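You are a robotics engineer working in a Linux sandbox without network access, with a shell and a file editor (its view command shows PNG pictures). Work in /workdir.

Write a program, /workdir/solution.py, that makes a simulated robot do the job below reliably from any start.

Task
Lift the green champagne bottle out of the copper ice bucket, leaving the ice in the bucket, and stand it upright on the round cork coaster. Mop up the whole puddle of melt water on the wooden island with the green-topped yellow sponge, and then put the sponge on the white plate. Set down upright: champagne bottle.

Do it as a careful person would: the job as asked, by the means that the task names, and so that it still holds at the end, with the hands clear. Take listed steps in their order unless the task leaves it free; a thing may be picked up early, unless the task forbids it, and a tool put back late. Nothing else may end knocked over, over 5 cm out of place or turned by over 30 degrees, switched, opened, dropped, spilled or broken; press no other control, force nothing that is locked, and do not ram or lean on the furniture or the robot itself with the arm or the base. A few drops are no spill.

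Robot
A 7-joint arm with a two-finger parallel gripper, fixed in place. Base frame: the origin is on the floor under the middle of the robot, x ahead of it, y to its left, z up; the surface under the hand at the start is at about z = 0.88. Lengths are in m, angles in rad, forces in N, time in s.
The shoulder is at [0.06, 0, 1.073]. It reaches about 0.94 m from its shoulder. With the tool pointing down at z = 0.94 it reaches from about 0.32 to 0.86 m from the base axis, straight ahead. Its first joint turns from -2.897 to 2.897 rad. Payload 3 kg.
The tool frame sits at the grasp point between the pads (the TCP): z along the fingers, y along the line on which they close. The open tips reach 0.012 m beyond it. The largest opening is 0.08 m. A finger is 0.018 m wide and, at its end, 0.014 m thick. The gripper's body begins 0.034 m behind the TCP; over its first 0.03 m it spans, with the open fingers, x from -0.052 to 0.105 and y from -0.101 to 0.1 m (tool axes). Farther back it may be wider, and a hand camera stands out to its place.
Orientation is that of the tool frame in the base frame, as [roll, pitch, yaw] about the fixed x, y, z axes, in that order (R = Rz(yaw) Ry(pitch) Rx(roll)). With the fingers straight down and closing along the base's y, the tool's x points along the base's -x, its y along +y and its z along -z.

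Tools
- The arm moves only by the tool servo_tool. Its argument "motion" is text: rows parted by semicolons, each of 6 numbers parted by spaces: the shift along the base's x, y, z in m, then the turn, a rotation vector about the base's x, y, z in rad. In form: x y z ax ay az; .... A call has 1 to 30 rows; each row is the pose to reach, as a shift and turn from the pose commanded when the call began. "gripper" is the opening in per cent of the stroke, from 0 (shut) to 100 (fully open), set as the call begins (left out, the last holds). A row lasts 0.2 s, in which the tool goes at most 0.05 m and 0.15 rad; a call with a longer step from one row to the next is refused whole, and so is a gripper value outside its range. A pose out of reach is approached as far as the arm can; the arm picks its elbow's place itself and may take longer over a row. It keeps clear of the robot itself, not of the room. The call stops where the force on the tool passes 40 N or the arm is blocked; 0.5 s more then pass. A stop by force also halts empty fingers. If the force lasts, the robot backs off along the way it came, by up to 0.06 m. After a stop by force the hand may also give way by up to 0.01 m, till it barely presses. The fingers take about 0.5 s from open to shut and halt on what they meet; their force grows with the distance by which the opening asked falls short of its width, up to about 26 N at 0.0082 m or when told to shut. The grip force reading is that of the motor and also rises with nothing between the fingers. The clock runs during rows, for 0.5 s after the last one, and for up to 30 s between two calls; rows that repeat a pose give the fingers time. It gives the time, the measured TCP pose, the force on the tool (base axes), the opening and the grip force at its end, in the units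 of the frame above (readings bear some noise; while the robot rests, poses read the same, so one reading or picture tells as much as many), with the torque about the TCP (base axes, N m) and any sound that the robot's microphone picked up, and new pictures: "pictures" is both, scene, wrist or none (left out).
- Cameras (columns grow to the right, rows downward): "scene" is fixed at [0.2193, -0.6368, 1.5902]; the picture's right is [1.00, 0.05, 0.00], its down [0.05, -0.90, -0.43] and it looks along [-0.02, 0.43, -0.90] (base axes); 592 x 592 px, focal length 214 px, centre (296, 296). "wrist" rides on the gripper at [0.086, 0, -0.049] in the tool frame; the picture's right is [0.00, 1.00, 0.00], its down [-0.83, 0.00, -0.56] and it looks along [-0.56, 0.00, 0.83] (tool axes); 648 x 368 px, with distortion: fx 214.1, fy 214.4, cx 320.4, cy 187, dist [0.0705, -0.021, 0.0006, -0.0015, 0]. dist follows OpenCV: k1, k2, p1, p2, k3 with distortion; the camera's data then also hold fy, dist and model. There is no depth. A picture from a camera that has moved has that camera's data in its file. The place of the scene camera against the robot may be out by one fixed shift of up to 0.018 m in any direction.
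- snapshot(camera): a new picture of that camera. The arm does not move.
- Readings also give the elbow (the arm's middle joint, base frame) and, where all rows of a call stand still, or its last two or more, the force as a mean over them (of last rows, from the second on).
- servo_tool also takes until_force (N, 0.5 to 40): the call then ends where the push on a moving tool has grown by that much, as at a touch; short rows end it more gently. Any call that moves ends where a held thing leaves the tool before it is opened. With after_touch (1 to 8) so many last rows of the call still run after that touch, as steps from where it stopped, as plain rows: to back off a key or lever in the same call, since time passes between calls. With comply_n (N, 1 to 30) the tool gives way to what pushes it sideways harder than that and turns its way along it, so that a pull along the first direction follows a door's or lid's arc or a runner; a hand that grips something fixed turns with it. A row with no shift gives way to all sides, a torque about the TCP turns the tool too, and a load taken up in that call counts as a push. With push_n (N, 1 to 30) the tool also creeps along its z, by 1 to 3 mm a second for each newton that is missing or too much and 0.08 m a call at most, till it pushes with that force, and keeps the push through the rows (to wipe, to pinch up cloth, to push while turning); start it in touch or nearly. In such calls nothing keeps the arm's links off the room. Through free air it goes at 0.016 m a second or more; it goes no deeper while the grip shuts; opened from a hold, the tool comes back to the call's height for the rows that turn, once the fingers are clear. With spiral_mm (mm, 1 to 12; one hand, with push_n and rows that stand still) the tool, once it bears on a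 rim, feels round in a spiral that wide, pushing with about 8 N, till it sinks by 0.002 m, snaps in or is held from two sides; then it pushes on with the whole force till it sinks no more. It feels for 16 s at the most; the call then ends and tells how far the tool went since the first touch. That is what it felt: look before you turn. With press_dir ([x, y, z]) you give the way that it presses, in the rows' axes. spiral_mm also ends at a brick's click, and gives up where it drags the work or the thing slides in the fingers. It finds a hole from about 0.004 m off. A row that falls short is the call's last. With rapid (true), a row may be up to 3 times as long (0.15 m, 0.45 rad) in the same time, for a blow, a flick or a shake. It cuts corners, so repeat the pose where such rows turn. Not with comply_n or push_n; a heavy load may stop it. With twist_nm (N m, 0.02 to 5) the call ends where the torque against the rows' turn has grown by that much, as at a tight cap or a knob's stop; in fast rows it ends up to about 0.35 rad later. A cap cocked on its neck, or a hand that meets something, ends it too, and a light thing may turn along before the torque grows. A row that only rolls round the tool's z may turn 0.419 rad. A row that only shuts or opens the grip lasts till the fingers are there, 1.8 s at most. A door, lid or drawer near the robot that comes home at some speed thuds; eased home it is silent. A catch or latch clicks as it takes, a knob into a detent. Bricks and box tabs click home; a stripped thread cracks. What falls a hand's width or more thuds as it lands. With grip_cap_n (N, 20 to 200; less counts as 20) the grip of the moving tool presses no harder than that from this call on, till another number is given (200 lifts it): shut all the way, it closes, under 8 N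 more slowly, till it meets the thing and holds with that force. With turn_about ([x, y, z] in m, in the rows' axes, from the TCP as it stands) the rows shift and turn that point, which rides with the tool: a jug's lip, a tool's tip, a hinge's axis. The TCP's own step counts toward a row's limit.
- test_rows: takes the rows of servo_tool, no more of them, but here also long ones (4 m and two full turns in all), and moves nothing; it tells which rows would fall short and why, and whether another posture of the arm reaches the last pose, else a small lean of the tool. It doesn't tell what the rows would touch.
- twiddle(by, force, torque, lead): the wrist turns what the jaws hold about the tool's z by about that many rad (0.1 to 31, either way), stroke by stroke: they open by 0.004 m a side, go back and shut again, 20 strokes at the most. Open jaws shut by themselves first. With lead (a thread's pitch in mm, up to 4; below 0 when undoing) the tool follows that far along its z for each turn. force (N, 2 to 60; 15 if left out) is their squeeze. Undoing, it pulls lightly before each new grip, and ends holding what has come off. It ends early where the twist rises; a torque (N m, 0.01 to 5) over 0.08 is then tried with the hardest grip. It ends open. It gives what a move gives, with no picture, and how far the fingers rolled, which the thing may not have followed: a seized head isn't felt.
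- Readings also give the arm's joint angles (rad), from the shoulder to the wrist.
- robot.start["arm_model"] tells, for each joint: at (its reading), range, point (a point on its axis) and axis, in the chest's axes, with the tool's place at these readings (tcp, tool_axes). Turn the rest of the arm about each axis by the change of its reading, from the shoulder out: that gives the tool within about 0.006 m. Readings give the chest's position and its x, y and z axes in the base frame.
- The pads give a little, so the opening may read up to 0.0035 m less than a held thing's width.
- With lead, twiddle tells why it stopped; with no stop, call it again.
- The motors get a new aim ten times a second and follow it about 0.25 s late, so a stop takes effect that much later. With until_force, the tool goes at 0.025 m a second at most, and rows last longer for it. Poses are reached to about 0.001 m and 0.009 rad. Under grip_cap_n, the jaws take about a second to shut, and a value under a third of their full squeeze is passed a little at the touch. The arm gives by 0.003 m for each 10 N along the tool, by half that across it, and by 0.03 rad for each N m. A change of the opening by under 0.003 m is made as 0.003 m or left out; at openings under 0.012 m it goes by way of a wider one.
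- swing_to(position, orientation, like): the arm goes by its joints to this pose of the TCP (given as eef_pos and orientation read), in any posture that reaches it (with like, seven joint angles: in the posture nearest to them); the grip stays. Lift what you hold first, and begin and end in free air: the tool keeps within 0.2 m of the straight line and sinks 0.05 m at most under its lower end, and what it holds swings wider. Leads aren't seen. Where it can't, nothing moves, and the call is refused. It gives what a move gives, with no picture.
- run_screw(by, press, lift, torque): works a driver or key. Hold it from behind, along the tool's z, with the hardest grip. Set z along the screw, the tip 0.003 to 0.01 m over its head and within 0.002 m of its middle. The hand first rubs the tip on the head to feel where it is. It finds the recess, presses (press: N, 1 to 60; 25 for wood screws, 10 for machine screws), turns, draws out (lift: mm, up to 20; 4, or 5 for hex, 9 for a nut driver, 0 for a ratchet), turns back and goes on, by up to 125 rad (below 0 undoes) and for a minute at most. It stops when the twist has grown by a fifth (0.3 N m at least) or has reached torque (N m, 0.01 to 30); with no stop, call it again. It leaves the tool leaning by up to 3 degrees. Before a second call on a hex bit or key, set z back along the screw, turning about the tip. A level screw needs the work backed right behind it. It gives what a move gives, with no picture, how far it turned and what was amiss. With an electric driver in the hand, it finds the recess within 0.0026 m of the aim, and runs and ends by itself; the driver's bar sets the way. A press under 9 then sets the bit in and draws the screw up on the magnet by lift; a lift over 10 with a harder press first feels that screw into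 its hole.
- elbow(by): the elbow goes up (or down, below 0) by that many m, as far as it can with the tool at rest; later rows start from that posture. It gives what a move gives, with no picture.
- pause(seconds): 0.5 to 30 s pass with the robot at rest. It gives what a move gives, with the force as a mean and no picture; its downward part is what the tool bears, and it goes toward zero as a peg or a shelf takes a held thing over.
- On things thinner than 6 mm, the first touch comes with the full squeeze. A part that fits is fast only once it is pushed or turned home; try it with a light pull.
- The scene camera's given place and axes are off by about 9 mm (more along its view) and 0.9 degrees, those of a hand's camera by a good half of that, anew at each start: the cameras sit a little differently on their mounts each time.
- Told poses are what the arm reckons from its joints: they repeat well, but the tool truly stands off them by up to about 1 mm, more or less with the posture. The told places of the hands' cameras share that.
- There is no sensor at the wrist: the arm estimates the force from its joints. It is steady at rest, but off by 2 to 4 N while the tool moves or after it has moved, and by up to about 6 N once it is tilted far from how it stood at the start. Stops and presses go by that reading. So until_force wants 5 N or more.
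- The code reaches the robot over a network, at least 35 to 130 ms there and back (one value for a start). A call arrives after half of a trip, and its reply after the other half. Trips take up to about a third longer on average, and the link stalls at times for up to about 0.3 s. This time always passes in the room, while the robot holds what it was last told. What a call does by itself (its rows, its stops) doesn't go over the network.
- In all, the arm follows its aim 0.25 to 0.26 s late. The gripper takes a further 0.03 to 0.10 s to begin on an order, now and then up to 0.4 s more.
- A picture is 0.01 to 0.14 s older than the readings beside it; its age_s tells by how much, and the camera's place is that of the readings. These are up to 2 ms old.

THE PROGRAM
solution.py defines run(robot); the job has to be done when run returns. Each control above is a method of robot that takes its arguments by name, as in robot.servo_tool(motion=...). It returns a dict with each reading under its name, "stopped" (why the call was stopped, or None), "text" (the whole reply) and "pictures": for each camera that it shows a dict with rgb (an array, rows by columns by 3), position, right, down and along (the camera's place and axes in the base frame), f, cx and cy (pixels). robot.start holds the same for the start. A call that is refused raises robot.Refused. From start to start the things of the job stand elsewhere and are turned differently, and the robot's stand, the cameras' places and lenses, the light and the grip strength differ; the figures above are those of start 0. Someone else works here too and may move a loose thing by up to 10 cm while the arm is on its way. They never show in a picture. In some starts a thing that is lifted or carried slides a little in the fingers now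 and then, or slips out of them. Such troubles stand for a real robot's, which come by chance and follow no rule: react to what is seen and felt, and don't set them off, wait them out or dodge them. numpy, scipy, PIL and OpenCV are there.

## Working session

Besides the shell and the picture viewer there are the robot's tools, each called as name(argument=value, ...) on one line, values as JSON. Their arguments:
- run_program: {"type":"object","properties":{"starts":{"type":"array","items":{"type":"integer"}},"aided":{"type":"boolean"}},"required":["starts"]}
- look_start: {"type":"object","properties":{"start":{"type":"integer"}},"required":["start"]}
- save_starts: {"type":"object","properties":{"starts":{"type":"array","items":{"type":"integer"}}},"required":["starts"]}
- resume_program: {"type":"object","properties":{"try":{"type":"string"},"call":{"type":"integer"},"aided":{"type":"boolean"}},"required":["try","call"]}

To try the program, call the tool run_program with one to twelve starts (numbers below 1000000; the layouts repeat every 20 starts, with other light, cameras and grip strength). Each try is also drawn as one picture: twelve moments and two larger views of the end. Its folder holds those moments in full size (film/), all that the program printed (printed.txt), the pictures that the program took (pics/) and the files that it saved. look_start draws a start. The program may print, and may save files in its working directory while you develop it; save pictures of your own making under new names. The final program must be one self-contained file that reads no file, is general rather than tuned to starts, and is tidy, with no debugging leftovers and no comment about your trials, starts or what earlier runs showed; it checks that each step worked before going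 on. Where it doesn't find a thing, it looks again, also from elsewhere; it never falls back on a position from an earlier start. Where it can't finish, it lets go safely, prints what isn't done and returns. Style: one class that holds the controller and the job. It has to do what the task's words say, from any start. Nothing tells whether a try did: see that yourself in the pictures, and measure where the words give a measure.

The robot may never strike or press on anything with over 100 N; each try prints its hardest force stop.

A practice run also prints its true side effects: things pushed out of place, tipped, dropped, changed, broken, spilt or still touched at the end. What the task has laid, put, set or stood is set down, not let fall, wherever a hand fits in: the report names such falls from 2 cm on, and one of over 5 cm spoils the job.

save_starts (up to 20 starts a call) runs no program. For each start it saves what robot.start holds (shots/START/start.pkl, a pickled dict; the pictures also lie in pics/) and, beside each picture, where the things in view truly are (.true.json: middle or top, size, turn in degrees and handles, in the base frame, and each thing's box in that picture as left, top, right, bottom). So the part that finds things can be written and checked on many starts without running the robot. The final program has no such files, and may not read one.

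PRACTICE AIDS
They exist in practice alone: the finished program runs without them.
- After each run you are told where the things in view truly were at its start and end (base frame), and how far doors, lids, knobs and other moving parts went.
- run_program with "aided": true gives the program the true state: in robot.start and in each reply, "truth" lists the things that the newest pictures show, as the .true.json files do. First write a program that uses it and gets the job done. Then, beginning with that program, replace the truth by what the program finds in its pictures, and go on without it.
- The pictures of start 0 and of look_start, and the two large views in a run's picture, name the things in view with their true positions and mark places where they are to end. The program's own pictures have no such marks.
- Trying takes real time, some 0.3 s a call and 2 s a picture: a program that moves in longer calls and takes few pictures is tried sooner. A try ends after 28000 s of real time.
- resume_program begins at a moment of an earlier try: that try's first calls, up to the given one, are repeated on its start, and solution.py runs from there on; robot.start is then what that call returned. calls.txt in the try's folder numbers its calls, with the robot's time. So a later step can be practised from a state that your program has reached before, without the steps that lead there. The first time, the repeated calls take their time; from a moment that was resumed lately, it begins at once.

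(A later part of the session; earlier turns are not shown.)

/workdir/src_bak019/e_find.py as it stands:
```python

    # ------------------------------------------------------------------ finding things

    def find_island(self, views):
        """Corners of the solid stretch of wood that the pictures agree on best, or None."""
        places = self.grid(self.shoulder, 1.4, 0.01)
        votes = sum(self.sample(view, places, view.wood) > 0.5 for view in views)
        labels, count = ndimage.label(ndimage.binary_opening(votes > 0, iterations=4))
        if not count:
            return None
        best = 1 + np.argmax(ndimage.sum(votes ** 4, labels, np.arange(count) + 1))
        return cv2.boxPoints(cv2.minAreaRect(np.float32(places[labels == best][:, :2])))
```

```bash
cd /workdir && cat src/d_see.py src/e_find.py
```

```text
    # ------------------------------------------------------------------ pictures

    def look(self, camera="wrist"):
        """Take a picture once the arm is at rest."""
        self.send(np.zeros((1, 6)), pictures=camera)
        return self.view(camera)

    def view(self, camera):
        """A picture of the newest reply, with its colours restated to be free of brightness."""
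        picture = self.reply["pictures"][camera]
        log = np.log(self.blur(picture["rgb"], 0.7) + 6)
        view = SimpleNamespace(
            on_hand=camera == "wrist", origin=np.array(picture["position"]),
            axes=np.array([picture[name] for name in ("right", "down", "along")]),
            focal=np.array([picture["f"], picture.get("fy", picture["f"])]),
            centre=np.array([picture["cx"], picture["cy"]]), lens=picture.get("dist", np.zeros(5)),
            light=log[..., 0], red=log[..., 0] - log[..., 1], yellow=log[..., 1] - log[..., 2],
            clear=np.ones(log.shape[:2], np.float32))
        view.rgb = np.float32(picture["rgb"])  # DEV
        if view.on_hand:
            half = self.width / 2
            finger = np.array([(x, y, z) for x in (-0.02, 0.018) for y, z in (
                (half - 0.008, 0.018), (half + 0.022, 0.018), (half - 0.008, -0.04), (half + 0.04, -0.04))])
            solids = [finger, finger * [1, -1, 1]]
            if self.tilt is not None:
                box = [(x, y, z) for x in (-0.05, 0.05) for y in (-0.035, 0.035) for z in (-0.03, 0.012)]
                solids.append(box @ self.aim(0, self.tilt))
            view = self.without(view, [self.pos + solid @ self.rot.T for solid in solids])
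            view.clear[-25:] = 0
        view.green = (view.red < -0.09) & (view.yellow > 0.12)
        view.wood = ((view.red > 0.08) & (view.red < 0.65) & (view.yellow > 0.12)
                     & (view.yellow > 0.9 * view.red) & (view.light > 4.2) & (view.clear > 0))
        return view

    def without(self, view, solids):
        """The view with some convex solids, given by points on them, blanked out."""
        view = SimpleNamespace(**{**vars(view), "clear": view.clear.copy()})
        for points in solids:
            points = points[(points - view.origin) @ view.axes[2] > 0.02]
            if len(points):
                cv2.fillConvexPoly(view.clear, cv2.convexHull(np.int32(self.project(view, points))), 0)
        return view

    def unhidden(self, views, through_glass=False):
        """The views without what the tall things hide."""
        cones = [(self.bucket, (0.092, 0), (0.118, BUCKET_HEIGHT + 0.004)),
                 (self.bottle, (0.045, 0), (0.045, 0.15)), (self.bottle, (0.04, 0.15), (0.02, BOTTLE_HEIGHT))]
        if not through_glass:
            cones += [(glass, (0.027, 0.1), (0.038, GLASS_HEIGHT)) for glass in self.glasses]
        solids = [np.vstack([foot + radius * SPOKES + height * UP for radius, height in np.linspace(low, high, 8)])
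                  for foot, low, high in cones if foot is not None]
        return [self.without(view, solids) for view in views]

    def camera(self, view):
        """Where a picture was taken from, put right by what is known of the camera's mount."""
        if not view.on_hand:
            return view.origin, view.axes
        return (view.origin + self.mount[:3] @ view.axes,
                Rotation.from_rotvec(self.mount[3:]).as_matrix() @ view.axes)

    def project(self, view, points):
        origin, axes = self.camera(view)
        x, y, depth = np.moveaxis(((points - origin) @ axes.T).astype(np.float32), -1, 0)
        x, y = x / np.maximum(depth, 1e-3), y / np.maximum(depth, 1e-3)
        k1, k2, p1, p2 = np.float32(view.lens[:4])
        square = np.minimum(x * x + y * y, 3)
        scale = 1 + square * (k1 + square * k2) + 2 * np.clip(p1 * y + p2 * x, -0.01, 0.01)
        return (np.stack([x * scale + p2 * square, y * scale + p1 * square], -1)
                * np.float32(view.focal) + np.float32(view.centre))

    def sample(self, view, points, *layers):
        """Values of picture layers at a 2-D array of places; zero outside the picture."""
        image = np.asarray(layers[0] if len(layers) == 1 else np.dstack(layers), np.float32)
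        return cv2.remap(image, self.project(view, points), None, cv2.INTER_LINEAR)

    @staticmethod
    def grid(centre, reach, step, z=TABLE_Z):
        """Places on a level square round a centre, as rows along x by columns along y."""
        offsets = step * np.arange(-round(reach / step), round(reach / step) + 1)
        return np.stack(np.broadcast_arrays(centre[0] + offsets[:, None], centre[1] + offsets, z), -1)

    @staticmethod
    def blur(image, sigma, weight=None):
        if weight is None:
            return cv2.GaussianBlur(np.float32(image), (0, 0), sigma)
        return (cv2.GaussianBlur(np.float32(image * weight), (0, 0), sigma)
                / (cv2.GaussianBlur(np.float32(weight), (0, 0), sigma) + 1e-6))

    @staticmethod
    def patches(mask, least):
        """Masks of the connected patches of at least so many cells, without thin spurs."""
        labels, count = ndimage.label(cv2.morphologyEx(np.uint8(mask), cv2.MORPH_OPEN, np.ones((3, 3))))
        sizes = np.bincount(labels.ravel())
        return [labels == label for label in range(1, count + 1) if sizes[label] >= least]

    def calibrate(self, views):
        """Find how the hand's camera sits on its mount: the wood's grain has to match in all views."""
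        places = self.area(None, 0.005)
        for sigma in (6, 3, 1.5, 0.8):
            grains, seen = [], []
            for view in views:
                wood = ndimage.binary_erosion(view.wood, iterations=4)
                grain = self.blur(view.light, sigma, wood) - self.blur(view.light, 3 * sigma, wood)
                grains.append(grain / np.sqrt(self.blur(grain ** 2, 6 * sigma, wood) + 1e-5))
                seen.append(self.sample(view, places, wood) > 0.99)

            def mismatch(mount):
                self.mount = mount
                maps = [self.sample(view, places, grain) for view, grain in zip(views, grains)]
                return np.concatenate([mount / 0.005] + [(maps[a] - maps[b])[seen[a] & seen[b]]
                                                         for a in range(len(views)) for b in range(a)])

            def slopes(mount):
                return np.array([mismatch(mount + step) - mismatch(mount - step)
                                 for step in 0.001 * np.eye(6)]).T / 0.002

            fit = optimize.least_squares(mismatch, self.mount, slopes, loss="cauchy", x_scale=0.005, max_nfev=15)
            self.mount = fit.x
            self.log("mount", sigma, (self.mount * 1000).round(1), len(fit.fun), np.abs(fit.fun).mean().round(3))  # DEV

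    # ------------------------------------------------------------------ finding things

    def on_island(self, places, margin=0.0):
        sides = self.island[[1, 3]] - self.island[0]
        offsets = np.abs((places[..., :2] - self.island.mean(0)) @ self.unit(sides).T)
        return np.all(offsets < np.linalg.norm(sides, axis=1) / 2 - margin, -1)

    def area(self, near, step, z=TABLE_Z):
        """Places to search: those about a point, or else the whole island."""
        return self.grid(self.island.mean(0), 0.66, step, z) if near is None else self.grid(near, 0.18, step, z)

    def match(self, views, places, rings, evidence, spokes, solid):
        """Mean vote for a round thing at each place.

        evidence() votes on the colours that each spoke meets on the rings (radius, height); NaN
        abstains. Of a solid thing only the side towards the camera votes.
        """
        total, count = 0, 0.15 * len(views) * len(spokes)
        for view in views:
            layers = np.dstack([view.light, view.red, view.yellow, view.clear])
            for spoke in spokes:
                values = np.array([self.sample(view, places + radius * spoke + height * UP, layers)
                                   for radius, height in rings])
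                seen = values[..., 3].min(0) > 0.99
                if solid:
                    seen &= (view.origin - places) @ (spoke + 0.2 * UP) > 0.07
                colours = [SimpleNamespace(light=light, red=red, yellow=yellow, white=light - red - yellow)
                           for light, red, yellow, _ in np.moveaxis(values, -1, 1)]
                vote = np.where(seen, np.clip(evidence(*colours), -0.3, 1), np.nan)
                total, count = total + np.nan_to_num(vote), count + np.isfinite(vote)
        return total / count

    def locate(self, views, places, rings, evidence, solid=False):
        """The best few (score, point) for a round thing: picked among the places, then refined."""
        coarse = self.match(views, places, rings, evidence, SPOKES[::2], solid)
        coarse[~self.on_island(places)] = -1
        step, found = places[1, 0, 0] - places[0, 0, 0], []
        for _ in range(5):
            peak = places[np.unravel_index(coarse.argmax(), coarse.shape)]
            coarse[np.linalg.norm(places - peak, axis=2) < 0.05] = -1
            close = self.grid(peak, 3 * step, step / 5, peak[2])
            score = self.match(views, close, rings, evidence, SPOKES, solid)
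            weight = np.maximum(score - 0.85 * score.max(), 0) + 1e-12
            found.append((score.max(), np.average(close.reshape(-1, 3), 0, weight.ravel())))
        self.scores = sorted([round(float(score), 2) for score, _ in found])[::-1]  # DEV
        self.log("   scores", evidence.__name__, self.scores[:3])  # DEV
        return found

    @staticmethod
    def best(found, least):
        score, point = max(found, key=lambda entry: entry[0], default=(least, None))
        return point if score > least else None

    def find_island(self, views):
        """Corners of the solid stretch of wood that the pictures agree on best."""
        places = self.grid(self.shoulder, 1.4, 0.01)
        votes = sum(self.sample(view, places, view.wood) > 0.5 for view in views)
        solid = ndimage.binary_opening(votes > 0, iterations=6)
        labels, count = ndimage.label(ndimage.binary_dilation(solid, iterations=8))
        if not count:
            return None
        label = 1 + np.argmax(ndimage.sum(votes ** 4, labels, np.arange(count) + 1))
        return cv2.boxPoints(cv2.minAreaRect(np.float32(places[solid & (labels == label)][:, :2])))

    def find_bucket(self, views):
        def bright_rim(inside, rim, outside):
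            return (2 * rim.white - inside.white - outside.white) / 0.5

        rings = [(radius, BUCKET_HEIGHT) for radius in (0.103, 0.11, 0.118)]
        return self.best(self.locate(views, self.area(None, 0.005), rings, bright_rim), 0.33)

    def find_bottle(self, views, near=None):
        """The bottle's foot, from the dark blue collar between its gold foil and its green glass."""
        def dark_collar(foil, collar, glass):
            return np.min([(foil.light - collar.light) / 0.7, (foil.yellow - collar.yellow) / 0.4,
                           (glass.yellow - collar.yellow + 0.04) / 0.2, (collar.red - glass.red + 0.03) / 0.15], 0)

        if near is not None:
            areas = [self.grid(near, 0.1, 0.003, near[2])]
        else:
            areas = [self.area(None, 0.004, COASTER_Z)]
            if self.bucket is not None:
                areas.append(self.grid(self.bucket, 0.1, 0.003, BUCKET_FLOOR_Z))
        rings = [(0.0235, 0.197), (0.0295, 0.181), (0.04, 0.16)]
        found = [entry for places in areas for entry in self.locate(views, places, rings, dark_collar, solid=True)]
        return self.best(found, 0.12 if near is None else 0.35)

    def find_glasses(self, views):
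        """Feet of the tall glasses, of which little shows but a thin dark rim. None is forgotten."""
        def dark_rim(inside, rim, outside):
            return (np.minimum(inside.light, outside.light) - rim.light - 0.01) / 0.04

        rings = [(radius, GLASS_HEIGHT) for radius in (0.0224, 0.0264, 0.0304)]
        found = self.locate(self.unhidden(views, through_glass=True), self.area(None, 0.003), rings, dark_rim)
        least = max(0.22, *(0.5 * score for score, _ in found))
        glasses = [point for score, point in found if score > least]
        if len(glasses) < len(self.glasses):
            glasses += [old for old in self.glasses if all(np.linalg.norm(old - new) > 0.03 for new in glasses)]
        return glasses or None

    def cork_discs(self, views, near=None):
        """Likely places of the coaster. Cork is paler than wood, except where the wood glares."""
        def cork_edge(inside, outside):
            cork = np.min([(inside.yellow - 0.2) / 0.08, (0.55 - inside.yellow) / 0.08, (inside.red - 0.1) / 0.05], 0)
            vote = np.minimum((inside.white - outside.white - 0.05) / 0.15, cork)
            return np.where((outside.yellow < 0.43) & (cork > 0) & (vote < 0.5), np.nan, vote)

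        places = self.area(near, 0.005, COASTER_Z)
        return self.locate(self.unhidden(views), places, [(0.045, 0), (0.056, 0)], cork_edge)

    def find_coaster(self, views):
        return self.best(self.cork_discs(views), 0.5)

    def find_plate(self, views, near=None):
        def white_edge(inside, outside):
            vote = np.minimum((inside.white - outside.white - 0.08) / 0.25, (0.2 - abs(inside.yellow)) / 0.1)
            return np.where(np.minimum(inside.red, outside.red) < -0.15, np.nan, vote)

        places = self.area(near, 0.006, PLATE_Z)
        return self.best(self.locate(self.unhidden(views), places, [(0.095, 0.013), (0.105, 0.013)], white_edge), 0.45)

    def find_sponge(self, views, near=None):
        """Middle of the sponge's underside and the heading of its length, from its green top.

        Its height is the one at which the views agree best, unless a point near it is given.
        """
        views, found = self.unhidden(views), []
        for base in np.arange(TABLE_Z, TABLE_Z + 0.03, 0.007) if near is None else near[2:3]:
            places = self.area(near, 0.0015, base + SPONGE_SIZE[2])
            votes = sum(self.sample(view, places, view.green * view.clear, view.clear) for view in views)
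            share = votes[..., 0] / np.maximum(votes[..., 1], 1) * self.on_island(places)
            for patch in self.patches(share > 0.55, 1000):
                corners = cv2.boxPoints(cv2.minAreaRect(np.float32(places[patch][:, :2])))
                short, long = sorted(corners[[1, 3]] - corners[0], key=np.linalg.norm)
                self.log("   sponge", base, np.linalg.norm([long, short], axis=1).round(4), corners.mean(0).round(3))  # DEV
                if np.abs(np.linalg.norm([long, short], axis=1) - SPONGE_SIZE[:2]).max() < 0.018:
                    about = share[ndimage.maximum_filter(patch, 21)]
                    found.append((np.average(about, weights=about) - 1.5 * (base - TABLE_Z),
                                  np.r_[corners.mean(0), base, np.arctan2(long[1], long[0])]))
        return self.best(found, 0.6)

    def find_puddle(self, views):
        """Points of the patch that greys the wood in all views and, unlike glare, has a sharp edge."""
        places = self.area(None, 0.003)
        samples = np.array([self.sample(view, places, view.yellow, view.clear * ~view.green)
                            for view in self.unhidden(views)])
        seen = samples[..., 1] > 0.99
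        bare = (seen.sum(0) > 1) & self.on_island(places, 0.04)
        for thing, radius in [(self.coaster, 0.056), (self.plate, 0.115), (self.sponge, 0.04),
                              *((glass, 0.045) for glass in self.glasses)]:
            if thing is not None:
                bare &= np.linalg.norm(places[..., :2] - thing[:2], axis=2) > radius
        if not bare.any():
            return None
        tint = self.blur((samples[..., 0] * seen).max(0), 0.7)
        tint /= np.median(tint[bare])
        bare &= ndimage.minimum_filter(tint, 7) > 0.25
        inner = ndimage.minimum_filter(seen, (1, 3, 3))
        slopes = (np.gradient(samples[..., 0], axis=(1, 2)) * inner).sum(1) / (inner.sum(0) + 0.5)
        slope, found = ndimage.maximum_filter(np.hypot(*(self.blur(part, 1.2) for part in slopes)), 3), []
        for level in np.arange(0.6, 0.9, 0.05):
            for patch in self.patches(bare & (tint < level), 150):
                edge = slope[patch & ~ndimage.binary_erosion(patch)]
                found.append((np.percentile(edge, 15) * min(1, patch.sum() / 400), places[patch][:, :2]))
        self.puddles = found  # DEV
        return self.best(found, 0.012)

    def find_drops(self, views):
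        """Points where sharp grey specks are left in and about the puddle; None if it is not in view."""
        places = self.grid(self.puddle.mean(0), np.ptp(self.puddle, axis=0).max(), 0.001)
        distance = spatial.KDTree(self.puddle).query(places[..., :2])[0]
        strength, looks = np.full(distance.shape, np.inf), 0
        for view in self.unhidden(views):
            foam = view.green | (view.yellow - 1.9 * view.red > np.median(view.yellow - 1.9 * view.red) + 0.2)
            foam = ndimage.maximum_filter(ndimage.binary_opening(foam, iterations=3), 21)
            yellow, clear = np.moveaxis(self.sample(view, places, view.yellow, view.clear * ~foam), 2, 0)
            seen = clear > 0.99
            dip = (self.blur(yellow, 3, seen) - self.blur(yellow, 1.2, seen)) * seen
            strength[seen] = np.minimum(strength, ndimage.maximum_filter(dip, 3))[seen]
            looks += seen
        if np.isinf(strength[distance < 0.003]).mean() > 0.05:
            return None
        wet = (looks > 0) & (strength > np.where(looks > 1, 0.026, 0.042)) & (distance < 0.015)
        self.log("   drops", wet.sum(), strength[np.isfinite(strength) & (distance < 0.015)].max().round(3))  # DEV
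        return places[wet & (wet.sum() > 20)][:, :2]
```

```bash
cd /workdir && cat tr.sh; ./tr.sh runs/023_start214 220 | sed -n 1,75p; ls runs/023_start214
```

```text
#!/bin/bash
grep -vE "ice cube|wire|cork |cutter|handle|towel" $1/trace.txt | sed 's/cpu=//; s/<enter//; s/move_bottle/mb/; s/take_sponge/ts/' | cut -c1-${2:-175}
  [0] t=0.0 1 __init__<run<<module> p=[0.508 0.1786 1.2725] F=[0.0 0.0 0.0] w=0.0799 g=0.1 q=[0.3 -0.23 0.07 1.8 0.01 1.56 0.37] room=  
  [1] t=1.6 1 glide<run p=[0.5075 0.1784 1.3497] F=[-0.8 0.7 -0.2] w=0.0799 g=0.0 q=[0.3 -0.15 0.07 1.52 0.01 1.78 0.37] room=0.039  
enter 0.079 [-0.009 -0.018 -0.02  -0.006] [ 0.76  0.18  0.12  0.94 -0.01  2.28  0.05]
  [2] t=3.7 1 swing<look_from p=[0.3715 0.3654 1.3891] F=[-1.2 0.1 -0.1] w=0.0799 g=0.1 q=[0.74 0.18 0.16 0.94 -0.02 2.28 0.06] room=0.079  
  [3] t=4.5 1 look<look_from p=[0.3718 0.3651 1.3893] F=[-0.7 -0.4 -0.1] w=0.0799 g=0.1 q=[0.74 0.18 0.16 0.94 -0.02 2.28 0.06] room=0.079  
enter 0.094 [ 0.005 -0.002 -0.006  0.008] [0.25 0.03 0.06 1.12 0.   2.09 0.03]
  [4] t=7.2 1 swing<look_from p=[0.5112 0.1473 1.4042] F=[-1.3 0.4 -1.4] w=0.0799 g=0.0 q=[0.4 0.03 -0.09 1.12 0.0 2.09 0.02] room=0.094  
  [5] t=8.8 1 look<look_from p=[0.5112 0.1473 1.4042] F=[-1.2 0.4 -1.3] w=0.0799 g=0.0 q=[0.4 0.03 -0.09 1.12 0.0 2.09 0.02] room=0.094  
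enter 0.081 [-0.018  0.006 -0.011 -0.035] [-0.04  0.15 -0.14  0.95 -0.01  2.24 -0.13]
  [6] t=10.6 2 swing<look_from p=[0.5338 -0.083 1.3985] F=[-0.9 0.3 1.2] w=0.0799 g=0.0 q=[-0.05 0.15 -0.14 0.95 -0.01 2.24 -0.14] room=0.082  
  [7] t=11.4 2 look<look_from p=[0.5344 -0.0816 1.3986] F=[-1.2 1.5 0.9] w=0.0799 g=0.1 q=[-0.04 0.16 -0.14 0.95 -0.01 2.24 -0.14] room=0.082  
enter 0.088 [-0.003 -0.003 -0.002  0.009] [-0.2  -0.05 -0.4   1.4   0.8   1.91  1.54]
  [8] t=14.8 2 swing<look_from p=[0.5374 -0.139 1.4077] F=[-0.5 1.2 -1.4] w=0.0799 g=0.0 q=[-0.25 -0.05 -0.35 1.41 0.81 1.91 1.54] room=0.090  
  [9] t=15.6 2 look<look_from p=[0.5375 -0.1391 1.4078] F=[-0.5 1.1 -2.4] w=0.0799 g=0.0 q=[-0.25 -0.05 -0.35 1.4 0.81 1.91 1.54] room=0.090  
enter 0.063 [-0.006  0.002 -0.021  0.047] [ 0.53  0.22 -0.37  0.96  0.17  1.97  1.71]
  [10] t=17.2 2 swing<look_from p=[0.5873 -0.0011 1.3879] F=[-1.5 -0.1 -0.8] w=0.0799 g=0.1 q=[-0.05 0.08 -0.15 1.18 0.47 1.94 1.64] room=0.076  
  [11] t=18.9 2 swing<look_from p=[0.5936 0.1528 1.3891] F=[0.5 0.6 0.2] w=0.0799 g=0.1 q=[0.51 0.22 -0.34 0.95 0.16 1.97 1.71] room=0.065  
  [12] t=19.8 2 look<look_from p=[0.5931 0.1532 1.3886] F=[0.1 1.6 0.2] w=0.0799 g=0.0 q=[0.51 0.21 -0.34 0.96 0.16 1.97 1.71] room=0.065  
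enter 0.065 [0.004 0.    0.001 0.056] [ 0.64  0.1  -0.58  1.19  0.74  1.85  1.69]
  [13] t=21.6 3 swing<look_from p=[0.5762 0.2012 1.4108] F=[-1.8 -1.2 -0.4] w=0.0799 g=0.1 q=[0.56 0.1 -0.5 1.18 0.73 1.85 1.69] room=0.068  
  [14] t=22.4 3 look<look_from p=[0.5763 0.201 1.4107] F=[-1.8 -1.3 -0.2] w=0.0799 g=0.0 q=[0.57 0.1 -0.5 1.19 0.73 1.85 1.69] room=0.068  
mount 6 [ 3.4 -0.5 -3.3  6.3 -2.6  3.4] 188930 0.384
mount 3 [ 4.4 -0.4 -3.4  6.3 -1.6  2.8] 192924 0.379
mount 1.5 [ 4.8  0.1 -3.4  5.8 -1.5  2.9] 193017 0.403
mount 0.8 [ 4.9  0.1 -3.4  5.8 -1.5  3. ] 193007 0.428
   scores bright_rim [0.49, 0.15, 0.14]
found bucket [0.717, -0.119, 0.88]
   scores dark_collar [0.14, 0.14, 0.08]
   scores dark_collar [0.48, 0.01, -0.04]
found bottle [0.714, -0.117, 0.97]
   scores dark_rim [0.7, 0.66, 0.17]
found glasses [[0.406, 0.374, 0.88], [0.379, 0.259, 0.88]]
   scores cork_edge [0.83, 0.37, 0.24]
found coaster [0.435, 0.087, 0.886]
   scores white_edge [0.71, 0.28, 0.2]
found plate [0.728, 0.606, 0.887]
   sponge 0.88 [0.0947 0.0643] [0.559 0.487]
   sponge 0.887 [0.0936 0.0635] [0.558 0.482]
   sponge 0.894 [0.0919 0.0621] [0.556 0.477]
   sponge 0.901 [0.091  0.0616] [0.554 0.473]
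   sponge 0.908 [0.0889 0.0604] [0.553 0.469]
found sponge [0.559, 0.487, 0.88, -1.19]
found puddle (array([0.6  , 0.221]), 609)
enter 0.034 [1.22  0.048] [-0.65  0.45 -0.01  1.49  1.46  1.85  1.18]
  [15] t=54.0 44 swing<mb p=[0.5967 0.0914 1.4148] F=[0.4 0.2 -1.0] w=0.0799 g=0.1 q=[0.18 0.14 -0.39 1.17 0.93 1.98 1.65] room=0.075  
  [16] t=55.5 44 swing<mb p=[0.5921 -0.0277 1.4304] F=[-1.6 -0.2 -1.3] w=0.0799 g=0.1 q=[-0.24 0.18 -0.24 1.16 1.12 2.1 1.6] room=0.082  
  [17] t=57.0 44 swing<mb p=[0.6478 -0.2145 1.3301] F=[-0.6 -0.5 -3.4] w=0.0799 g=0.1 q=[-0.72 0.34 0.01 1.37 1.39 1.9 1.31] room=0.082  
  [18] t=58.0 44 swing<mb p=[0.6849 -0.1963 1.2244] F=[0.2 -0.2 -1.6] w=0.0799 g=0.1 q=[-0.68 0.45 0.04 1.49 1.45 1.84 1.18] room=0.084  
  [19] t=58.8 44 look<mb p=[0.685 -0.1963 1.2241] F=[-1.0 0.3 -2.0] w=0.0799 g=0.1 q=[-0.68 0.45 0.04 1.49 1.45 1.84 1.18] room=0.083  
   scores cork_edge [0.22, 0.11, 0.07]
  [20] t=59.8 44 look<mb p=[0.685 -0.1963 1.2241] F=[-1.0 0.4 -2.0] w=0.0799 g=0.1 q=[-0.68 0.45 0.04 1.49 1.45 1.84 1.18] room=0.083  
   scores dark_collar [0.59, 0.2, 0.11]
bottle seen [ 0.71570163 -0.11887788  0.97      ]
  [21] t=63.7 44 glide<mb p=[0.7217 -0.0999 1.194] F=[-3.4 -1.5 -2.7] w=0.0799 g=0.0 q=[-0.56 0.41 0.1 1.62 1.48 1.66 1.11] room=0.033  
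  [22] t=65.7 44 grip<mb p=[0.7218 -0.0995 1.194] F=[-3.2 -0.5 -2.5] w=0.0355 g=38.0 q=[-0.56 0.41 0.1 1.62 1.48 1.66 1.11] room=0.033  
  [23] t=70.1 44 glide<mb p=[0.7079 -0.1379 1.2206] F=[-3.3 -0.4 -20.0] w=0.0363 g=37.4 q=[-0.64 0.44 0.11 1.61 1.59 1.79 1.13] room=0.048  
  [24] t=74.1 44 glide<carry p=[0.7074 -0.1371 1.3783] F=[-1.5 -1.3 -5.0] w=0.0292 g=38.1 q=[-0.65 0.36 0.13 1.39 1.66 1.76 1.42] room=0.108  {'heard': 'pop'}
  [25] t=80.7 44 glide<carry p=[0.4625 0.039 1.3934] F=[-2.1 -0.4 -2.5] w=0.0285 g=37.6 q=[-0.6 -0.58 0.09 2.38 1.73 1.83 1.38] room=0.063  
  [26] t=82.5 44 glide<carry p=[0.4278 0.0636 1.3967] F=[-3.2 -1.0 -2.8] w=0.0281 g=38.4 q=[-0.57 -0.72 0.08 2.47 1.75 1.82 1.42] room=0.035  
  [27] t=87.5 44 glide<carry p=[0.4284 0.0629 1.1837] F=[-2.3 -0.2 -1.7] w=0.0281 g=37.7 q=[-0.59 -0.5 0.11 2.77 1.61 1.86 0.88] room=0.050  
  [28] t=90.2 44 glide<carry p=[0.4283 0.0627 1.1477] F=[-2.9 0.1 -3.9] w=0.0281 g=38.0 q=[-0.58 -0.41 0.11 2.79 1.59 1.85 0.78] room=0.047  
  [29] t=91.0 44 look<follow_coaster p=[0.4283 0.0627 1.1479] F=[-2.9 0.1 -3.9] w=0.0281 g=38.1 q=[-0.58 -0.41 0.11 2.79 1.59 1.85 0.78] room=0.047  
   scores cork_edge [0.63, 0.58, 0.55]
scene coaster None [0.44740141 0.08296195 0.886     ] [np.float64(0.58), np.float64(0.63), np.float64(0.55), np.float64(0.4), np.float64(0.35)]
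  [30] t=93.0 44 glide<carry p=[0.4276 0.0632 1.1836] F=[-1.9 0.2 -4.7] w=0.0281 g=37.9 q=[-0.6 -0.51 0.12 2.77 1.61 1.86 0.89] room=0.050  
  [31] t=94.4 44 glide<carry p=[0.4406 0.0596 1.1834] F=[-2.8 0.5 -2.6] w=0.0281 g=38.0 q=[-0.6 -0.45 0.13 2.73 1.62 1.85 0.87] room=0.056  
  [32] t=95.6 44 glide<carry p=[0.4402 0.0588 1.1834] F=[-2.8 -0.9 -2.6] w=0.0281 g=38.1 q=[-0.6 -0.45 0.12 2.73 1.62 1.85 0.88] room=0.056  
  [33] t=98.3 44 glide<carry p=[0.4391 0.0592 1.148] F=[-4.0 0.0 -1.3] w=0.0278 g=38.5 q=[-0.59 -0.37 0.12 2.75 1.59 1.84 0.78] room=0.053  
  [34] t=100.3 44 grip<set_down p=[0.4392 0.0592 1.1481] F=[-4.0 -0.1 -1.4] w=0.0799 g=0.1 q=[-0.59 -0.38 0.12 2.75 1.59 1.84 0.78] room=0.053  {'heard': 'thud'}
  [35] t=102.1 44 glide<set_down p=[0.429 0.0257 1.147] F=[-0.6 0.3 -2.6] w=0.0799 g=0.1 q=[-0.64 -0.34 0.06 2.73 1.49 1.9 0.77] room=0.056  
  [36] t=104.1 44 glide<set_down p=[0.4366 0.0496 1.2801] F=[-1.9 -0.9 -2.0] w=0.0799 g=0.1 q=[-0.63 -0.64 0.11 2.58 1.54 1.81 1.18] room=0.051  
enter 0.083 [-0.018 -0.012 -0.024  0.012] [ 0.44  0.18  0.55  0.98 -0.07  2.26  0.11]
  [37] t=106.0 45 swing<look_from p=[0.4131 0.1992 1.2963] F=[-2.6 -2.1 -1.6] w=0.0799 g=0.1 q=[-0.25 -0.36 0.24 2.05 1.0 1.96 0.82] room=0.062  
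  [38] t=107.7 45 swing<look_from p=[0.3822 0.293 1.3267] F=[-1.4 0.3 0.8] w=0.0799 g=0.1 q=[0.06 -0.09 0.43 1.51 0.46 2.11 0.46] room=0.133  
  [39] t=109.4 45 swing<look_from p=[0.3626 0.3715 1.3856] F=[-1.1 0.5 -0.5] w=0.0799 g=0.0 q=[0.45 0.17 0.53 0.99 -0.07 2.25 0.1] room=0.087  
calls.txt
film
film.png
pics
printed.txt
r000.pkl
r003.pkl
r005.pkl
r007.pkl
r009.pkl
r012.pkl
r014.pkl
r019.pkl
r020.pkl
r029.pkl
r040.pkl
r043.pkl
r045.pkl
r047.pkl
r049.pkl
r051.pkl
r055.pkl
r056.pkl
r065.pkl
r075.pkl
r077.pkl
r079.pkl
r081.pkl
r084.pkl
r086.pkl
r088.pkl
r090.pkl
r094.pkl
r096.pkl
r099.pkl
r104.pkl
r106.pkl
r109.pkl
r111.pkl
r113.pkl
r115.pkl
r120.pkl
r122.pkl
r125.pkl
r131.pkl
r150.pkl
r155.pkl
r157.pkl
r158.pkl
r163.pkl
r165.pkl
r170.pkl
solution.py
trace.txt
```

View /workdir/runs/023_start214/film.png

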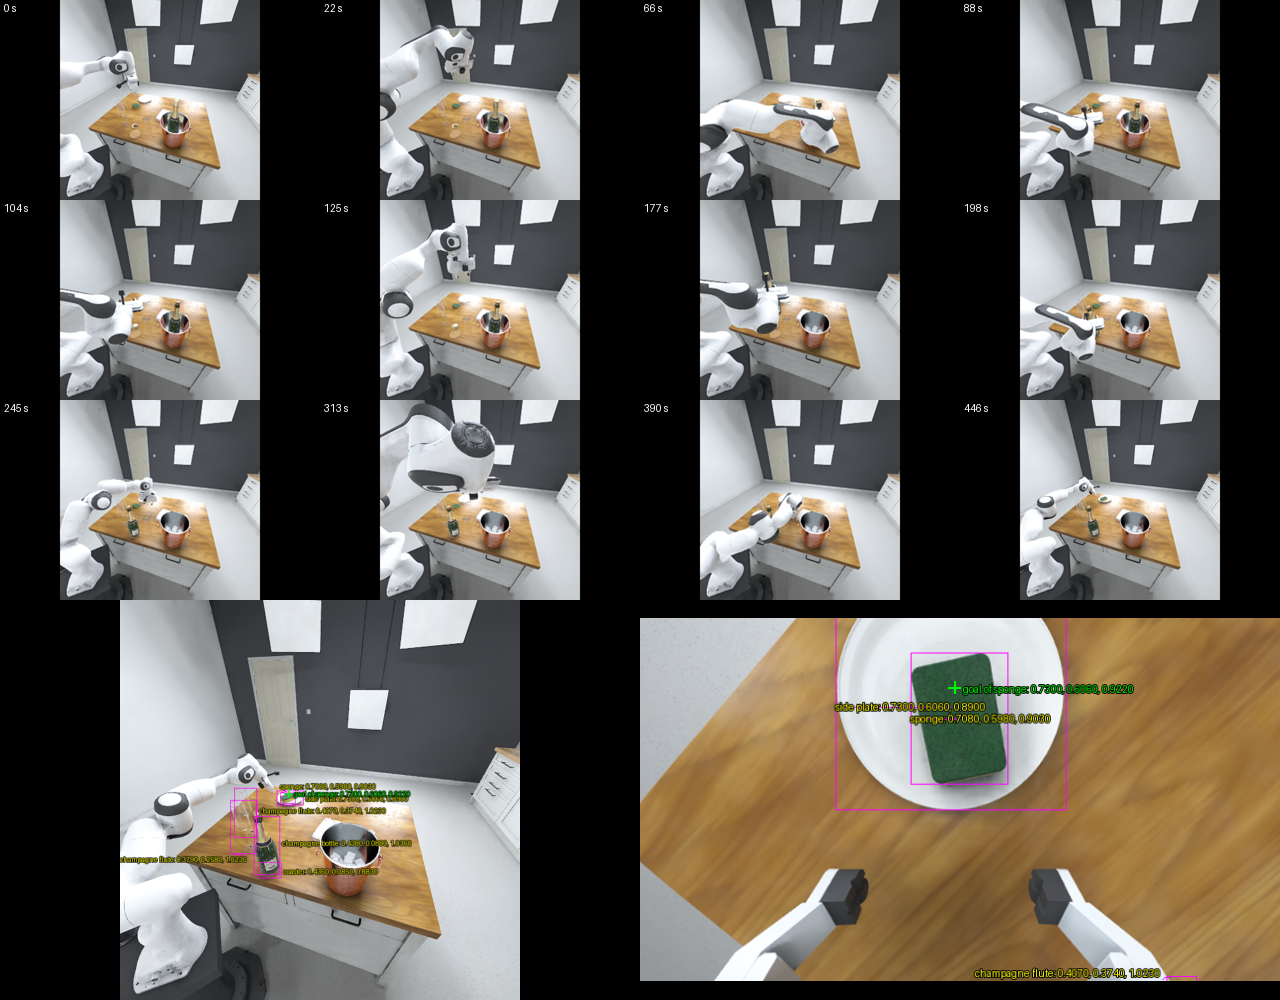

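```bash
cd /workdir && ls runs | tr '\n' ' '; echo; grep -l "heard" runs/*/trace.txt; for f in $(grep -l heard runs/*/trace.txt); do echo $f; grep -B3 -A1 heard $f | cut -c1-200; done 2>/dev/null | head -90
```

```text
002_start0 002_start2 003_start19 004_start4 005_start4 006_start14 006_start15 006_start4 007_start14 008_start14 009_start14 010_start14 010_start17 010_start18 010_start2 010_start9 011_start2 012_start9 013_start2 014_start9 015_start14 015_start17 015_start9 016_start13 016_start6 017_start13 018_start14 019_start100 019_start101 019_start103 019_start104 019_start105 019_start107 019_start108 019_start109 019_start111 019_start2 020_start110 020_start112 020_start114 020_start115 020_start116 020_start117 020_start118 020_start119 021_start110 021_start206 021_start212 021_start219 022_start110 023_start201 023_start202 023_start206 023_start207 023_start211 023_start212 023_start214 023_start219 
runs/006_start14/trace.txt
runs/006_start15/trace.txt
runs/006_start4/trace.txt
runs/010_start2/trace.txt
runs/014_start9/trace.txt
runs/017_start13/trace.txt
runs/023_start214/trace.txt
runs/006_start14/trace.txt
  [23] t=36.1 cpu=2 send<run<run p=[0.7157, -0.1204, 1.291] F=[0.2, -2.0, -16.0] T=[0.08, -0.12, 0.07] w=0.0319 g=22.0 q=[0.64, 0.56, -1.43, 1.76, 2.07, 1.85, 1.32]  {'mean force': [0.16, -1.81, -16.1
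  [24] t=37.9 cpu=2 send<run<run p=[0.7158, -0.1198, 1.2512] F=[0.0, -2.7, -16.2] T=[0.1, -0.07, 0.04] w=0.0319 g=21.9 q=[0.63, 0.59, -1.4, 1.82, 2.08, 1.87, 1.25]  {'mean force': [-0.03, -2.61, -16.1
  [25] t=39.3 cpu=2 send<run<run p=[0.7153, -0.12, 1.2915] F=[0.4, -2.3, -16.3] T=[0.05, -0.09, 0.15] w=0.0319 g=22.3 q=[0.64, 0.54, -1.42, 1.76, 2.05, 1.84, 1.32]  {'mean force': [0.22, -2.47, -16.25
  [26] t=41.4 cpu=2 send<run<run p=[0.7151, -0.1196, 1.2525] F=[0.6, -2.5, -17.1] T=[0.1, -0.22, 0.09] w=0.0319 g=21.9 q=[0.63, 0.58, -1.4, 1.82, 2.08, 1.87, 1.25]  {'mean force': [0.11, -2.93, -16.45
  [27] t=42.6 cpu=2 send<run<run p=[0.7152, -0.1206, 1.2922] F=[0.5, -2.8, -17.6] T=[0.12, -0.2, 0.08] w=0.0319 g=21.8 q=[0.65, 0.56, -1.43, 1.76, 2.07, 1.85, 1.33]  {'mean force': [0.14, -2.3, -16.14
runs/006_start15/trace.txt
  [24] t=38.1 cpu=2 send<run<run p=[0.6794, -0.1545, 1.2923] F=[1.1, 2.5, -17.5] T=[-0.13, -0.73, -0.17] w=0.0378 g=22.5 q=[0.65, 0.62, -1.56, 1.83, 2.12, 2.0, 1.34]  {'mean force': [1.16, 2.54, -17.4
  [25] t=39.5 cpu=2 send<run<run p=[0.6793, -0.1551, 1.333] F=[0.6, 1.4, -16.7] T=[0.02, -0.58, -0.3] w=0.0378 g=21.9 q=[0.65, 0.6, -1.59, 1.76, 2.12, 1.98, 1.41]  {'mean force': [0.53, 1.17, -16.06]}
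  [26] t=40.9 cpu=2 send<run<run p=[0.6793, -0.1549, 1.2929] F=[0.2, 1.0, -17.1] T=[-0.03, -0.53, -0.19] w=0.0378 g=22.5 q=[0.65, 0.63, -1.56, 1.83, 2.12, 2.0, 1.34]  {'mean force': [0.25, 1.03, -17.8
  [27] t=42.6 cpu=2 send<run<run p=[0.6791, -0.1543, 1.3332] F=[1.7, 0.4, -1.2] T=[0.09, -0.53, 0.06] w=0.0352 g=20.5 q=[0.65, 0.6, -1.59, 1.76, 2.11, 1.98, 1.42]  {'mean force': [1.21, 0.01, -1.65], 
  [28] t=44.3 cpu=2 send<run<run p=[0.6773, -0.1556, 1.3011] F=[-0.8, 1.1, 17.7] T=[0.29, -0.39, -0.1] w=0.0378 g=23.5 q=[0.65, 0.62, -1.57, 1.82, 2.12, 2.0, 1.36]  {'mean force': [-0.71, 0.85, 17.63]
runs/006_start4/trace.txt
  [22] t=33.4 cpu=2 send<run<run p=[0.6791, -0.0855, 1.2511] F=[-2.5, -3.7, -16.1] T=[0.07, -0.16, 0.05] w=0.0322 g=18.3 q=[0.44, 0.03, -0.86, 1.9, 1.4, 1.3, 1.27]  {'mean force': [-2.38, -3.71, -16.3
  [23] t=35.2 cpu=2 send<run<run p=[0.6793, -0.0852, 1.2912] F=[-1.4, -3.5, -15.8] T=[0.05, -0.17, 0.11] w=0.0322 g=18.2 q=[0.44, 0.0, -0.85, 1.84, 1.36, 1.3, 1.35]  {'mean force': [-1.43, -3.25, -15.
  [24] t=37.1 cpu=2 send<run<run p=[0.6794, -0.0846, 1.2506] F=[-1.7, -2.9, -16.5] T=[0.03, -0.27, 0.11] w=0.0322 g=18.0 q=[0.42, 0.03, -0.85, 1.9, 1.4, 1.3, 1.27]  {'mean force': [-2.09, -3.06, -16.3
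  [25] t=38.5 cpu=2 send<run<run p=[0.6793, -0.085, 1.2912] F=[-2.1, -3.0, -15.0] T=[-0.04, -0.09, -0.02] w=0.0317 g=17.6 q=[0.42, 0.0, -0.84, 1.84, 1.36, 1.3, 1.36]  {'mean force': [-2.17, -3.07, -14
  [26] t=41.2 cpu=2 send<run<run p=[0.6791, -0.0851, 1.2516] F=[-2.6, -3.3, -17.0] T=[0.12, -0.15, -0.13] w=0.0317 g=21.6 q=[0.41, 0.03, -0.83, 1.9, 1.4, 1.3, 1.27]  {'mean force': [-2.29, -3.12, -16.
runs/010_start2/trace.txt
  [15] t=36.6 cpu=2 send<bt<run p=[0.638, 0.3838, 1.249] F=[2.5, -1.2, -16.0] T=[-0.07, 0.07, 0.57] w=0.0246 g=33.8 q=[1.25, 0.6, -1.24, 1.7, 2.08, 1.83, 1.27]  {'mean force': [2.48, -1.28, -15.97]}
  [16] t=42.6 cpu=2 send<glide<run p=[0.6378, 0.3841, 1.3492] F=[2.1, -1.0, -16.7] T=[0.01, 0.14, 0.51] w=0.0246 g=34.4 q=[1.25, 0.54, -1.28, 1.54, 2.06, 1.78, 1.45]  
  [17] t=48.8 cpu=2 send<glide<run p=[0.6381, 0.3833, 1.2493] F=[3.1, -1.1, -15.3] T=[-0.07, 0.18, 0.64] w=0.0246 g=34.0 q=[1.25, 0.59, -1.24, 1.7, 2.08, 1.83, 1.27]  
  [18] t=49.5 cpu=2 send<bt<run p=[0.6382, 0.3828, 1.2494] F=[3.7, -0.1, -16.6] T=[0.05, 0.19, 0.75] w=0.0234 g=34.1 q=[1.25, 0.59, -1.24, 1.7, 2.08, 1.83, 1.27]  {'mean force': [3.25, -0.88, -15.43],
  [19] t=53.1 cpu=2 send<glide<run p=[0.6372, 0.3841, 1.3489] F=[3.5, -1.7, -17.0] T=[0.39, 0.14, 0.71] w=0.023 g=33.9 q=[1.26, 0.55, -1.31, 1.54, 2.08, 1.8, 1.46]  
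runs/014_start9/trace.txt
  [5] t=21.2 cpu=0 send<run<run p=[0.436, -0.587, 1.2239] F=[3.6, -0.9, -13.3] T=[-0.38, -0.19, 0.0] w=0.0299 g=21.7 q=[-0.38, 0.63, -1.2, 1.7, 2.09, 1.86, 1.23]  
  [6] t=22.8 cpu=0 send<run<run p=[0.436, -0.5872, 1.2332] F=[1.9, -0.6, -12.1] T=[-0.33, -0.34, 0.0] w=0.0287 g=21.1 q=[-0.36, 0.64, -1.22, 1.69, 2.1, 1.87, 1.26]  
  [7] t=24.4 cpu=0 send<run<run p=[0.4356, -0.5877, 1.2434] F=[2.9, -0.2, -13.2] T=[-0.12, -0.18, -0.09] w=0.0262 g=21.1 q=[-0.37, 0.62, -1.22, 1.68, 2.09, 1.86, 1.27]  
  [8] t=26.1 cpu=0 send<run<run p=[0.4358, -0.5866, 1.2537] F=[2.9, 0.7, -11.8] T=[-0.2, -0.24, -0.03] w=0.0236 g=20.9 q=[-0.37, 0.61, -1.22, 1.66, 2.09, 1.85, 1.28]  {'heard': 'pop'}
  [9] t=27.6 cpu=0 send<run<run p=[0.4357, -0.5872, 1.2604] F=[2.6, -1.7, -13.3] T=[-0.11, -0.26, 0.32] w=0.0231 g=20.8 q=[-0.37, 0.6, -1.22, 1.66, 2.08, 1.84, 1.3]  
runs/017_start13/trace.txt
  [96] t=167.1 cpu=5 run<run p=[0.6014 0.4508 1.2467] F=[-0.8 0.7 -13.5] w=0.033 g=19.6 q=[0.46 0.09 0.14 1.87 1.79 0.7 1.14] room=-0.032  
  [97] t=169.4 cpu=5 glide<run p=[0.6013 0.4515 1.2068] F=[-0.3 0.1 -10.4] w=0.0304 g=19.2 q=[0.45 0.12 0.15 1.91 1.88 0.73 1.02] room=-0.032  
  [98] t=170.4 cpu=5 run<run p=[0.6013 0.4513 1.2574] F=[-0.2 0.4 -13.1] w=0.0291 g=19.6 q=[0.46 0.08 0.15 1.86 1.79 0.7 1.16] room=-0.033  
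  [99] t=173.1 cpu=5 glide<run p=[0.6015 0.4511 1.2368] F=[0.9 -0.5 -13.5] w=0.024 g=19.6 q=[0.45 0.1 0.15 1.89 1.88 0.73 1.06] room=-0.032 stopped in row 11: the force on the tool changed by as much 
  [100] t=175.0 cpu=5 grip<run p=[0.6006 0.4507 1.2369] F=[-0.1 -1.4 2.5] w=0.0797 g=0.0 q=[0.45 0.1 0.15 1.89 1.88 0.73 1.06] room=-0.032  
runs/023_start214/trace.txt
  [21] t=63.7 cpu=44 glide<move_bottle p=[0.7217 -0.0999 1.194] F=[-3.4 -1.5 -2.7] w=0.0799 g=0.0 q=[-0.56 0.41 0.1 1.62 1.48 1.66 1.11] room=0.033  
  [22] t=65.7 cpu=44 grip<move_bottle p=[0.7218 -0.0995 1.194] F=[-3.2 -0.5 -2.5] w=0.0355 g=38.0 q=[-0.56 0.41 0.1 1.62 1.48 1.66 1.11] room=0.033  
  [23] t=70.1 cpu=44 glide<move_bottle p=[0.7079 -0.1379 1.2206] F=[-3.3 -0.4 -20.0] w=0.0363 g=37.4 q=[-0.64 0.44 0.11 1.61 1.59 1.79 1.13] room=0.048  
  [24] t=74.1 cpu=44 glide<carry p=[0.7074 -0.1371 1.3783] F=[-1.5 -1.3 -5.0] w=0.0292 g=38.1 q=[-0.65 0.36 0.13 1.39 1.66 1.76 1.42] room=0.108  {'heard': 'pop'}
  [25] t=80.7 cpu=44 glide<carry p=[0.4625 0.039 1.3934] F=[-2.1 -0.4 -2.5] w=0.0285 g=37.6 q=[-0.6 -0.58 0.09 2.38 1.73 1.83 1.38] room=0.063  
--
  [31] t=94.4 cpu=44 glide<carry p=[0.4406 0.0596 1.1834] F=[-2.8 0.5 -2.6] w=0.0281 g=38.0 q=[-0.6 -0.45 0.13 2.73 1.62 1.85 0.87] room=0.056  
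  [32] t=95.6 cpu=44 glide<carry p=[0.4402 0.0588 1.1834] F=[-2.8 -0.9 -2.6] w=0.0281 g=38.1 q=[-0.6 -0.45 0.12 2.73 1.62 1.85 0.88] room=0.056  
  [33] t=98.3 cpu=44 glide<carry p=[0.4391 0.0592 1.148] F=[-4.0 0.0 -1.3] w=0.0278 g=38.5 q=[-0.59 -0.37 0.12 2.75 1.59 1.84 0.78] room=0.053  
  [34] t=100.3 cpu=44 grip<set_down p=[0.4392 0.0592 1.1481] F=[-4.0 -0.1 -1.4] w=0.0799 g=0.1 q=[-0.59 -0.38 0.12 2.75 1.59 1.84 0.78] room=0.053  {'heard': 'thud'}
  [35] t=102.1 cpu=44 glide<set_down p=[0.429 0.0257 1.147] F=[-0.6 0.3 -2.6] w=0.0799 g=0.1 q=[-0.64 -0.34 0.06 2.73 1.49 1.9 0.77] room=0.056  
```

```bash
cd /workdir && sed -n 20,27p runs/023_start214/calls.txt | cut -c1-260; cat > solution.py <<'EOF'
import numpy as np
def run(robot):
    def show(r):
        print(r["time_s"], r["eef_pos"], r["ft_force"], r["torque"], r["gripper_width"], r["grasp_force"], r["stopped"], r.get("heard"))
    show(robot.start)
    for k in range(26):
        r = robot.servo_tool(motion="0 0 0.005 0 0 0")
        show(r)
EOF
```

```text
20 59.8 s servo_tool
21 63.7 s servo_tool
22 65.7 s servo_tool
23 70.1 s servo_tool
24 74.1 s servo_tool
25 80.7 s servo_tool
26 82.5 s servo_tool
27 87.5 s servo_tool
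```

resume_program(try="023_start214", call=23)

```text
start 214: the program ran to its end; ended at 92 s after 26 calls; force stops 0; side effects: harm booked: foil torn (champagne, law fizz: 0 to 1); champagne foil was pushed out of place; champagne cage loop was changed; champagne foil came off; champagne foil is still touched; champagne cage stem is still touched; picture: runs/024_start214/film.png
truly, at the start (base frame, m): champagne bottle middle [0.715, -0.12, 1.12], turned 135.0 degrees; coaster middle [0.436, 0.085, 0.883], turned 43.0 degrees; sponge middle [0.561, 0.487, 0.896]; side plate middle [0.73, 0.606, 0.89], turned 117.0 degrees; champagne flute middle [0.379, 0.258, 1.023], turned 135.0 degrees; champagne flute middle [0.407, 0.374, 1.023], turned 135.0 degrees; right bucket ring handle middle [0.638, -0.03, 1.033], turned to 0.1 degrees (shut 0.0, open 150.0); foil hood middle [0.717, -0.116, 1.273], turned 135.0 degrees; foil cutter middle [0.468, 0.182, 0.886], turned -65.0 degrees; foil cutter jaw middle [0.44, 0.173, 0.886], turned to -0.0 degrees (shut 0.0, open 22.0); ice cube middle [0.7, -0.059, 0.944], turned -160.0 degrees
truly, at the end (base frame, m): champagne bottle middle [0.706, -0.138, 1.205], turned 132.0 degrees; coaster middle [0.436, 0.085, 0.883], turned 43.0 degrees; sponge middle [0.561, 0.487, 0.896]; side plate middle [0.73, 0.606, 0.89], turned 117.0 degrees; wire cork cage middle [0.706, -0.141, 1.358], turned 132.0 degrees; foil hood middle [0.711, -0.141, 1.375], turned 128.0 degrees; right bucket ring handle middle [0.638, -0.03, 1.033], turned to 0.1 degrees (shut 0.0, open 150.0); copper ice bucket middle [0.718, -0.121, 0.993], turned 131.0 degrees
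truly, parts that move: right bucket ring handle turns from 0 (shut) to 150 (open) degrees: 0.1 at the start, 0.1 to 0.1 on the way, 0.1 at the end; foil cutter jaw turns from 0 (shut) to 22 (open) degrees: -0 at the start, -0 to -0 on the way, -0 at the end; left bucket ring handle turns from 0 (shut) to 150 (open) degrees: -0.1 at the start, -0.1 to -0.1 on the way, -0.1 at the end
70.1 [0.708, -0.1378, 1.2209] [-3.3, -0.4, -20.0] [0.73, -0.12, -0.12] 0.0363 37.8 None None
70.9 [0.7075, -0.1379, 1.226] [-1.7, -1.3, -17.6] [0.38, -0.04, 0.13] 0.0363 38.5 None None
71.7 [0.7078, -0.1377, 1.231] [-2.6, -0.8, -19.2] [0.65, -0.04, 0.02] 0.0363 37.8 None None
72.5 [0.7076, -0.1378, 1.2356] [-3.4, -1.1, -19.7] [0.47, -0.11, 0.07] 0.0363 38.0 None None
73.3 [0.7078, -0.1377, 1.2404] [-3.5, 0.1, -20.1] [0.72, -0.12, -0.1] 0.0363 38.0 None None
74.9 [0.7079, -0.1365, 1.2466] [-1.1, -0.7, -19.2] [0.59, -0.19, 0.28] 0.0363 37.9 None None
75.8 [0.7073, -0.1366, 1.2512] [-2.1, -0.7, -18.4] [0.5, -0.02, 0.05] 0.0363 38.2 None None
76.6 [0.7078, -0.1372, 1.2559] [-3.3, -0.1, -18.5] [0.5, -0.07, 0.0] 0.0363 38.1 None None
77.4 [0.7068, -0.1359, 1.2638] [-5.2, 0.2, -6.1] [0.62, -0.06, -0.07] 0.0366 36.4 None pop
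78.2 [0.7077, -0.1369, 1.263] [-3.1, 0.9, -12.4] [0.5, -0.1, -0.08] 0.0348 38.0 None None
79.0 [0.7073, -0.1374, 1.2682] [-3.7, 0.0, -19.4] [0.68, 0.06, -0.02] 0.0348 38.1 None None
79.8 [0.7072, -0.1376, 1.2735] [-2.6, -0.4, -18.3] [0.52, -0.15, 0.04] 0.0348 37.8 None None
80.6 [0.7076, -0.1371, 1.2789] [-2.9, -1.6, -17.8] [0.53, -0.08, 0.03] 0.0344 38.3 None None
81.4 [0.7079, -0.1372, 1.2843] [-2.5, -1.0, -18.5] [0.46, -0.13, 0.01] 0.0344 38.1 None None
82.2 [0.7073, -0.1369, 1.2883] [-3.0, -0.7, -19.2] [0.52, -0.11, -0.11] 0.0344 38.4 None None
83.0 [0.7076, -0.1374, 1.2934] [-2.4, -0.3, -20.2] [0.54, -0.19, 0.14] 0.0344 37.6 None None
83.8 [0.7072, -0.1372, 1.2981] [-2.6, -2.2, -19.0] [0.58, -0.05, 0.08] 0.0344 37.4 None None
84.6 [0.7076, -0.137, 1.3032] [-4.2, -1.1, -19.2] [0.59, -0.04, -0.09] 0.0344 38.2 None None
85.4 [0.7071, -0.1374, 1.3094] [-3.0, -1.2, -19.7] [0.63, -0.06, 0.04] 0.0344 37.9 None None
86.2 [0.7073, -0.1371, 1.3138] [-2.7, -1.4, -19.6] [0.74, -0.24, 0.08] 0.0344 37.8 None None
87.0 [0.7078, -0.1372, 1.3183] [-2.2, -1.5, -18.0] [0.48, -0.19, 0.11] 0.0344 37.6 None None
87.8 [0.7076, -0.1369, 1.3239] [-3.0, -1.2, -18.9] [0.57, -0.08, 0.02] 0.0344 38.2 None None
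88.6 [0.7073, -0.1374, 1.3285] [-3.4, -2.5, -20.0] [0.67, -0.05, 0.08] 0.0344 38.3 None None
89.4 [0.7074, -0.1373, 1.3337] [-2.3, -0.2, -20.6] [0.76, -0.16, 0.05] 0.0344 38.0 None None
90.2 [0.7077, -0.1369, 1.3385] [-1.5, -1.4, -20.0] [0.73, -0.09, 0.18] 0.034 38.0 None None
91.0 [0.7072, -0.1375, 1.3435] [-3.2, -1.7, -19.2] [0.69, -0.09, 0.09] 0.034 37.4 None None
91.8 [0.7073, -0.1374, 1.3488] [-2.0, -0.5, -18.2] [0.54, -0.01, 0.02] 0.034 38.1 None None
```

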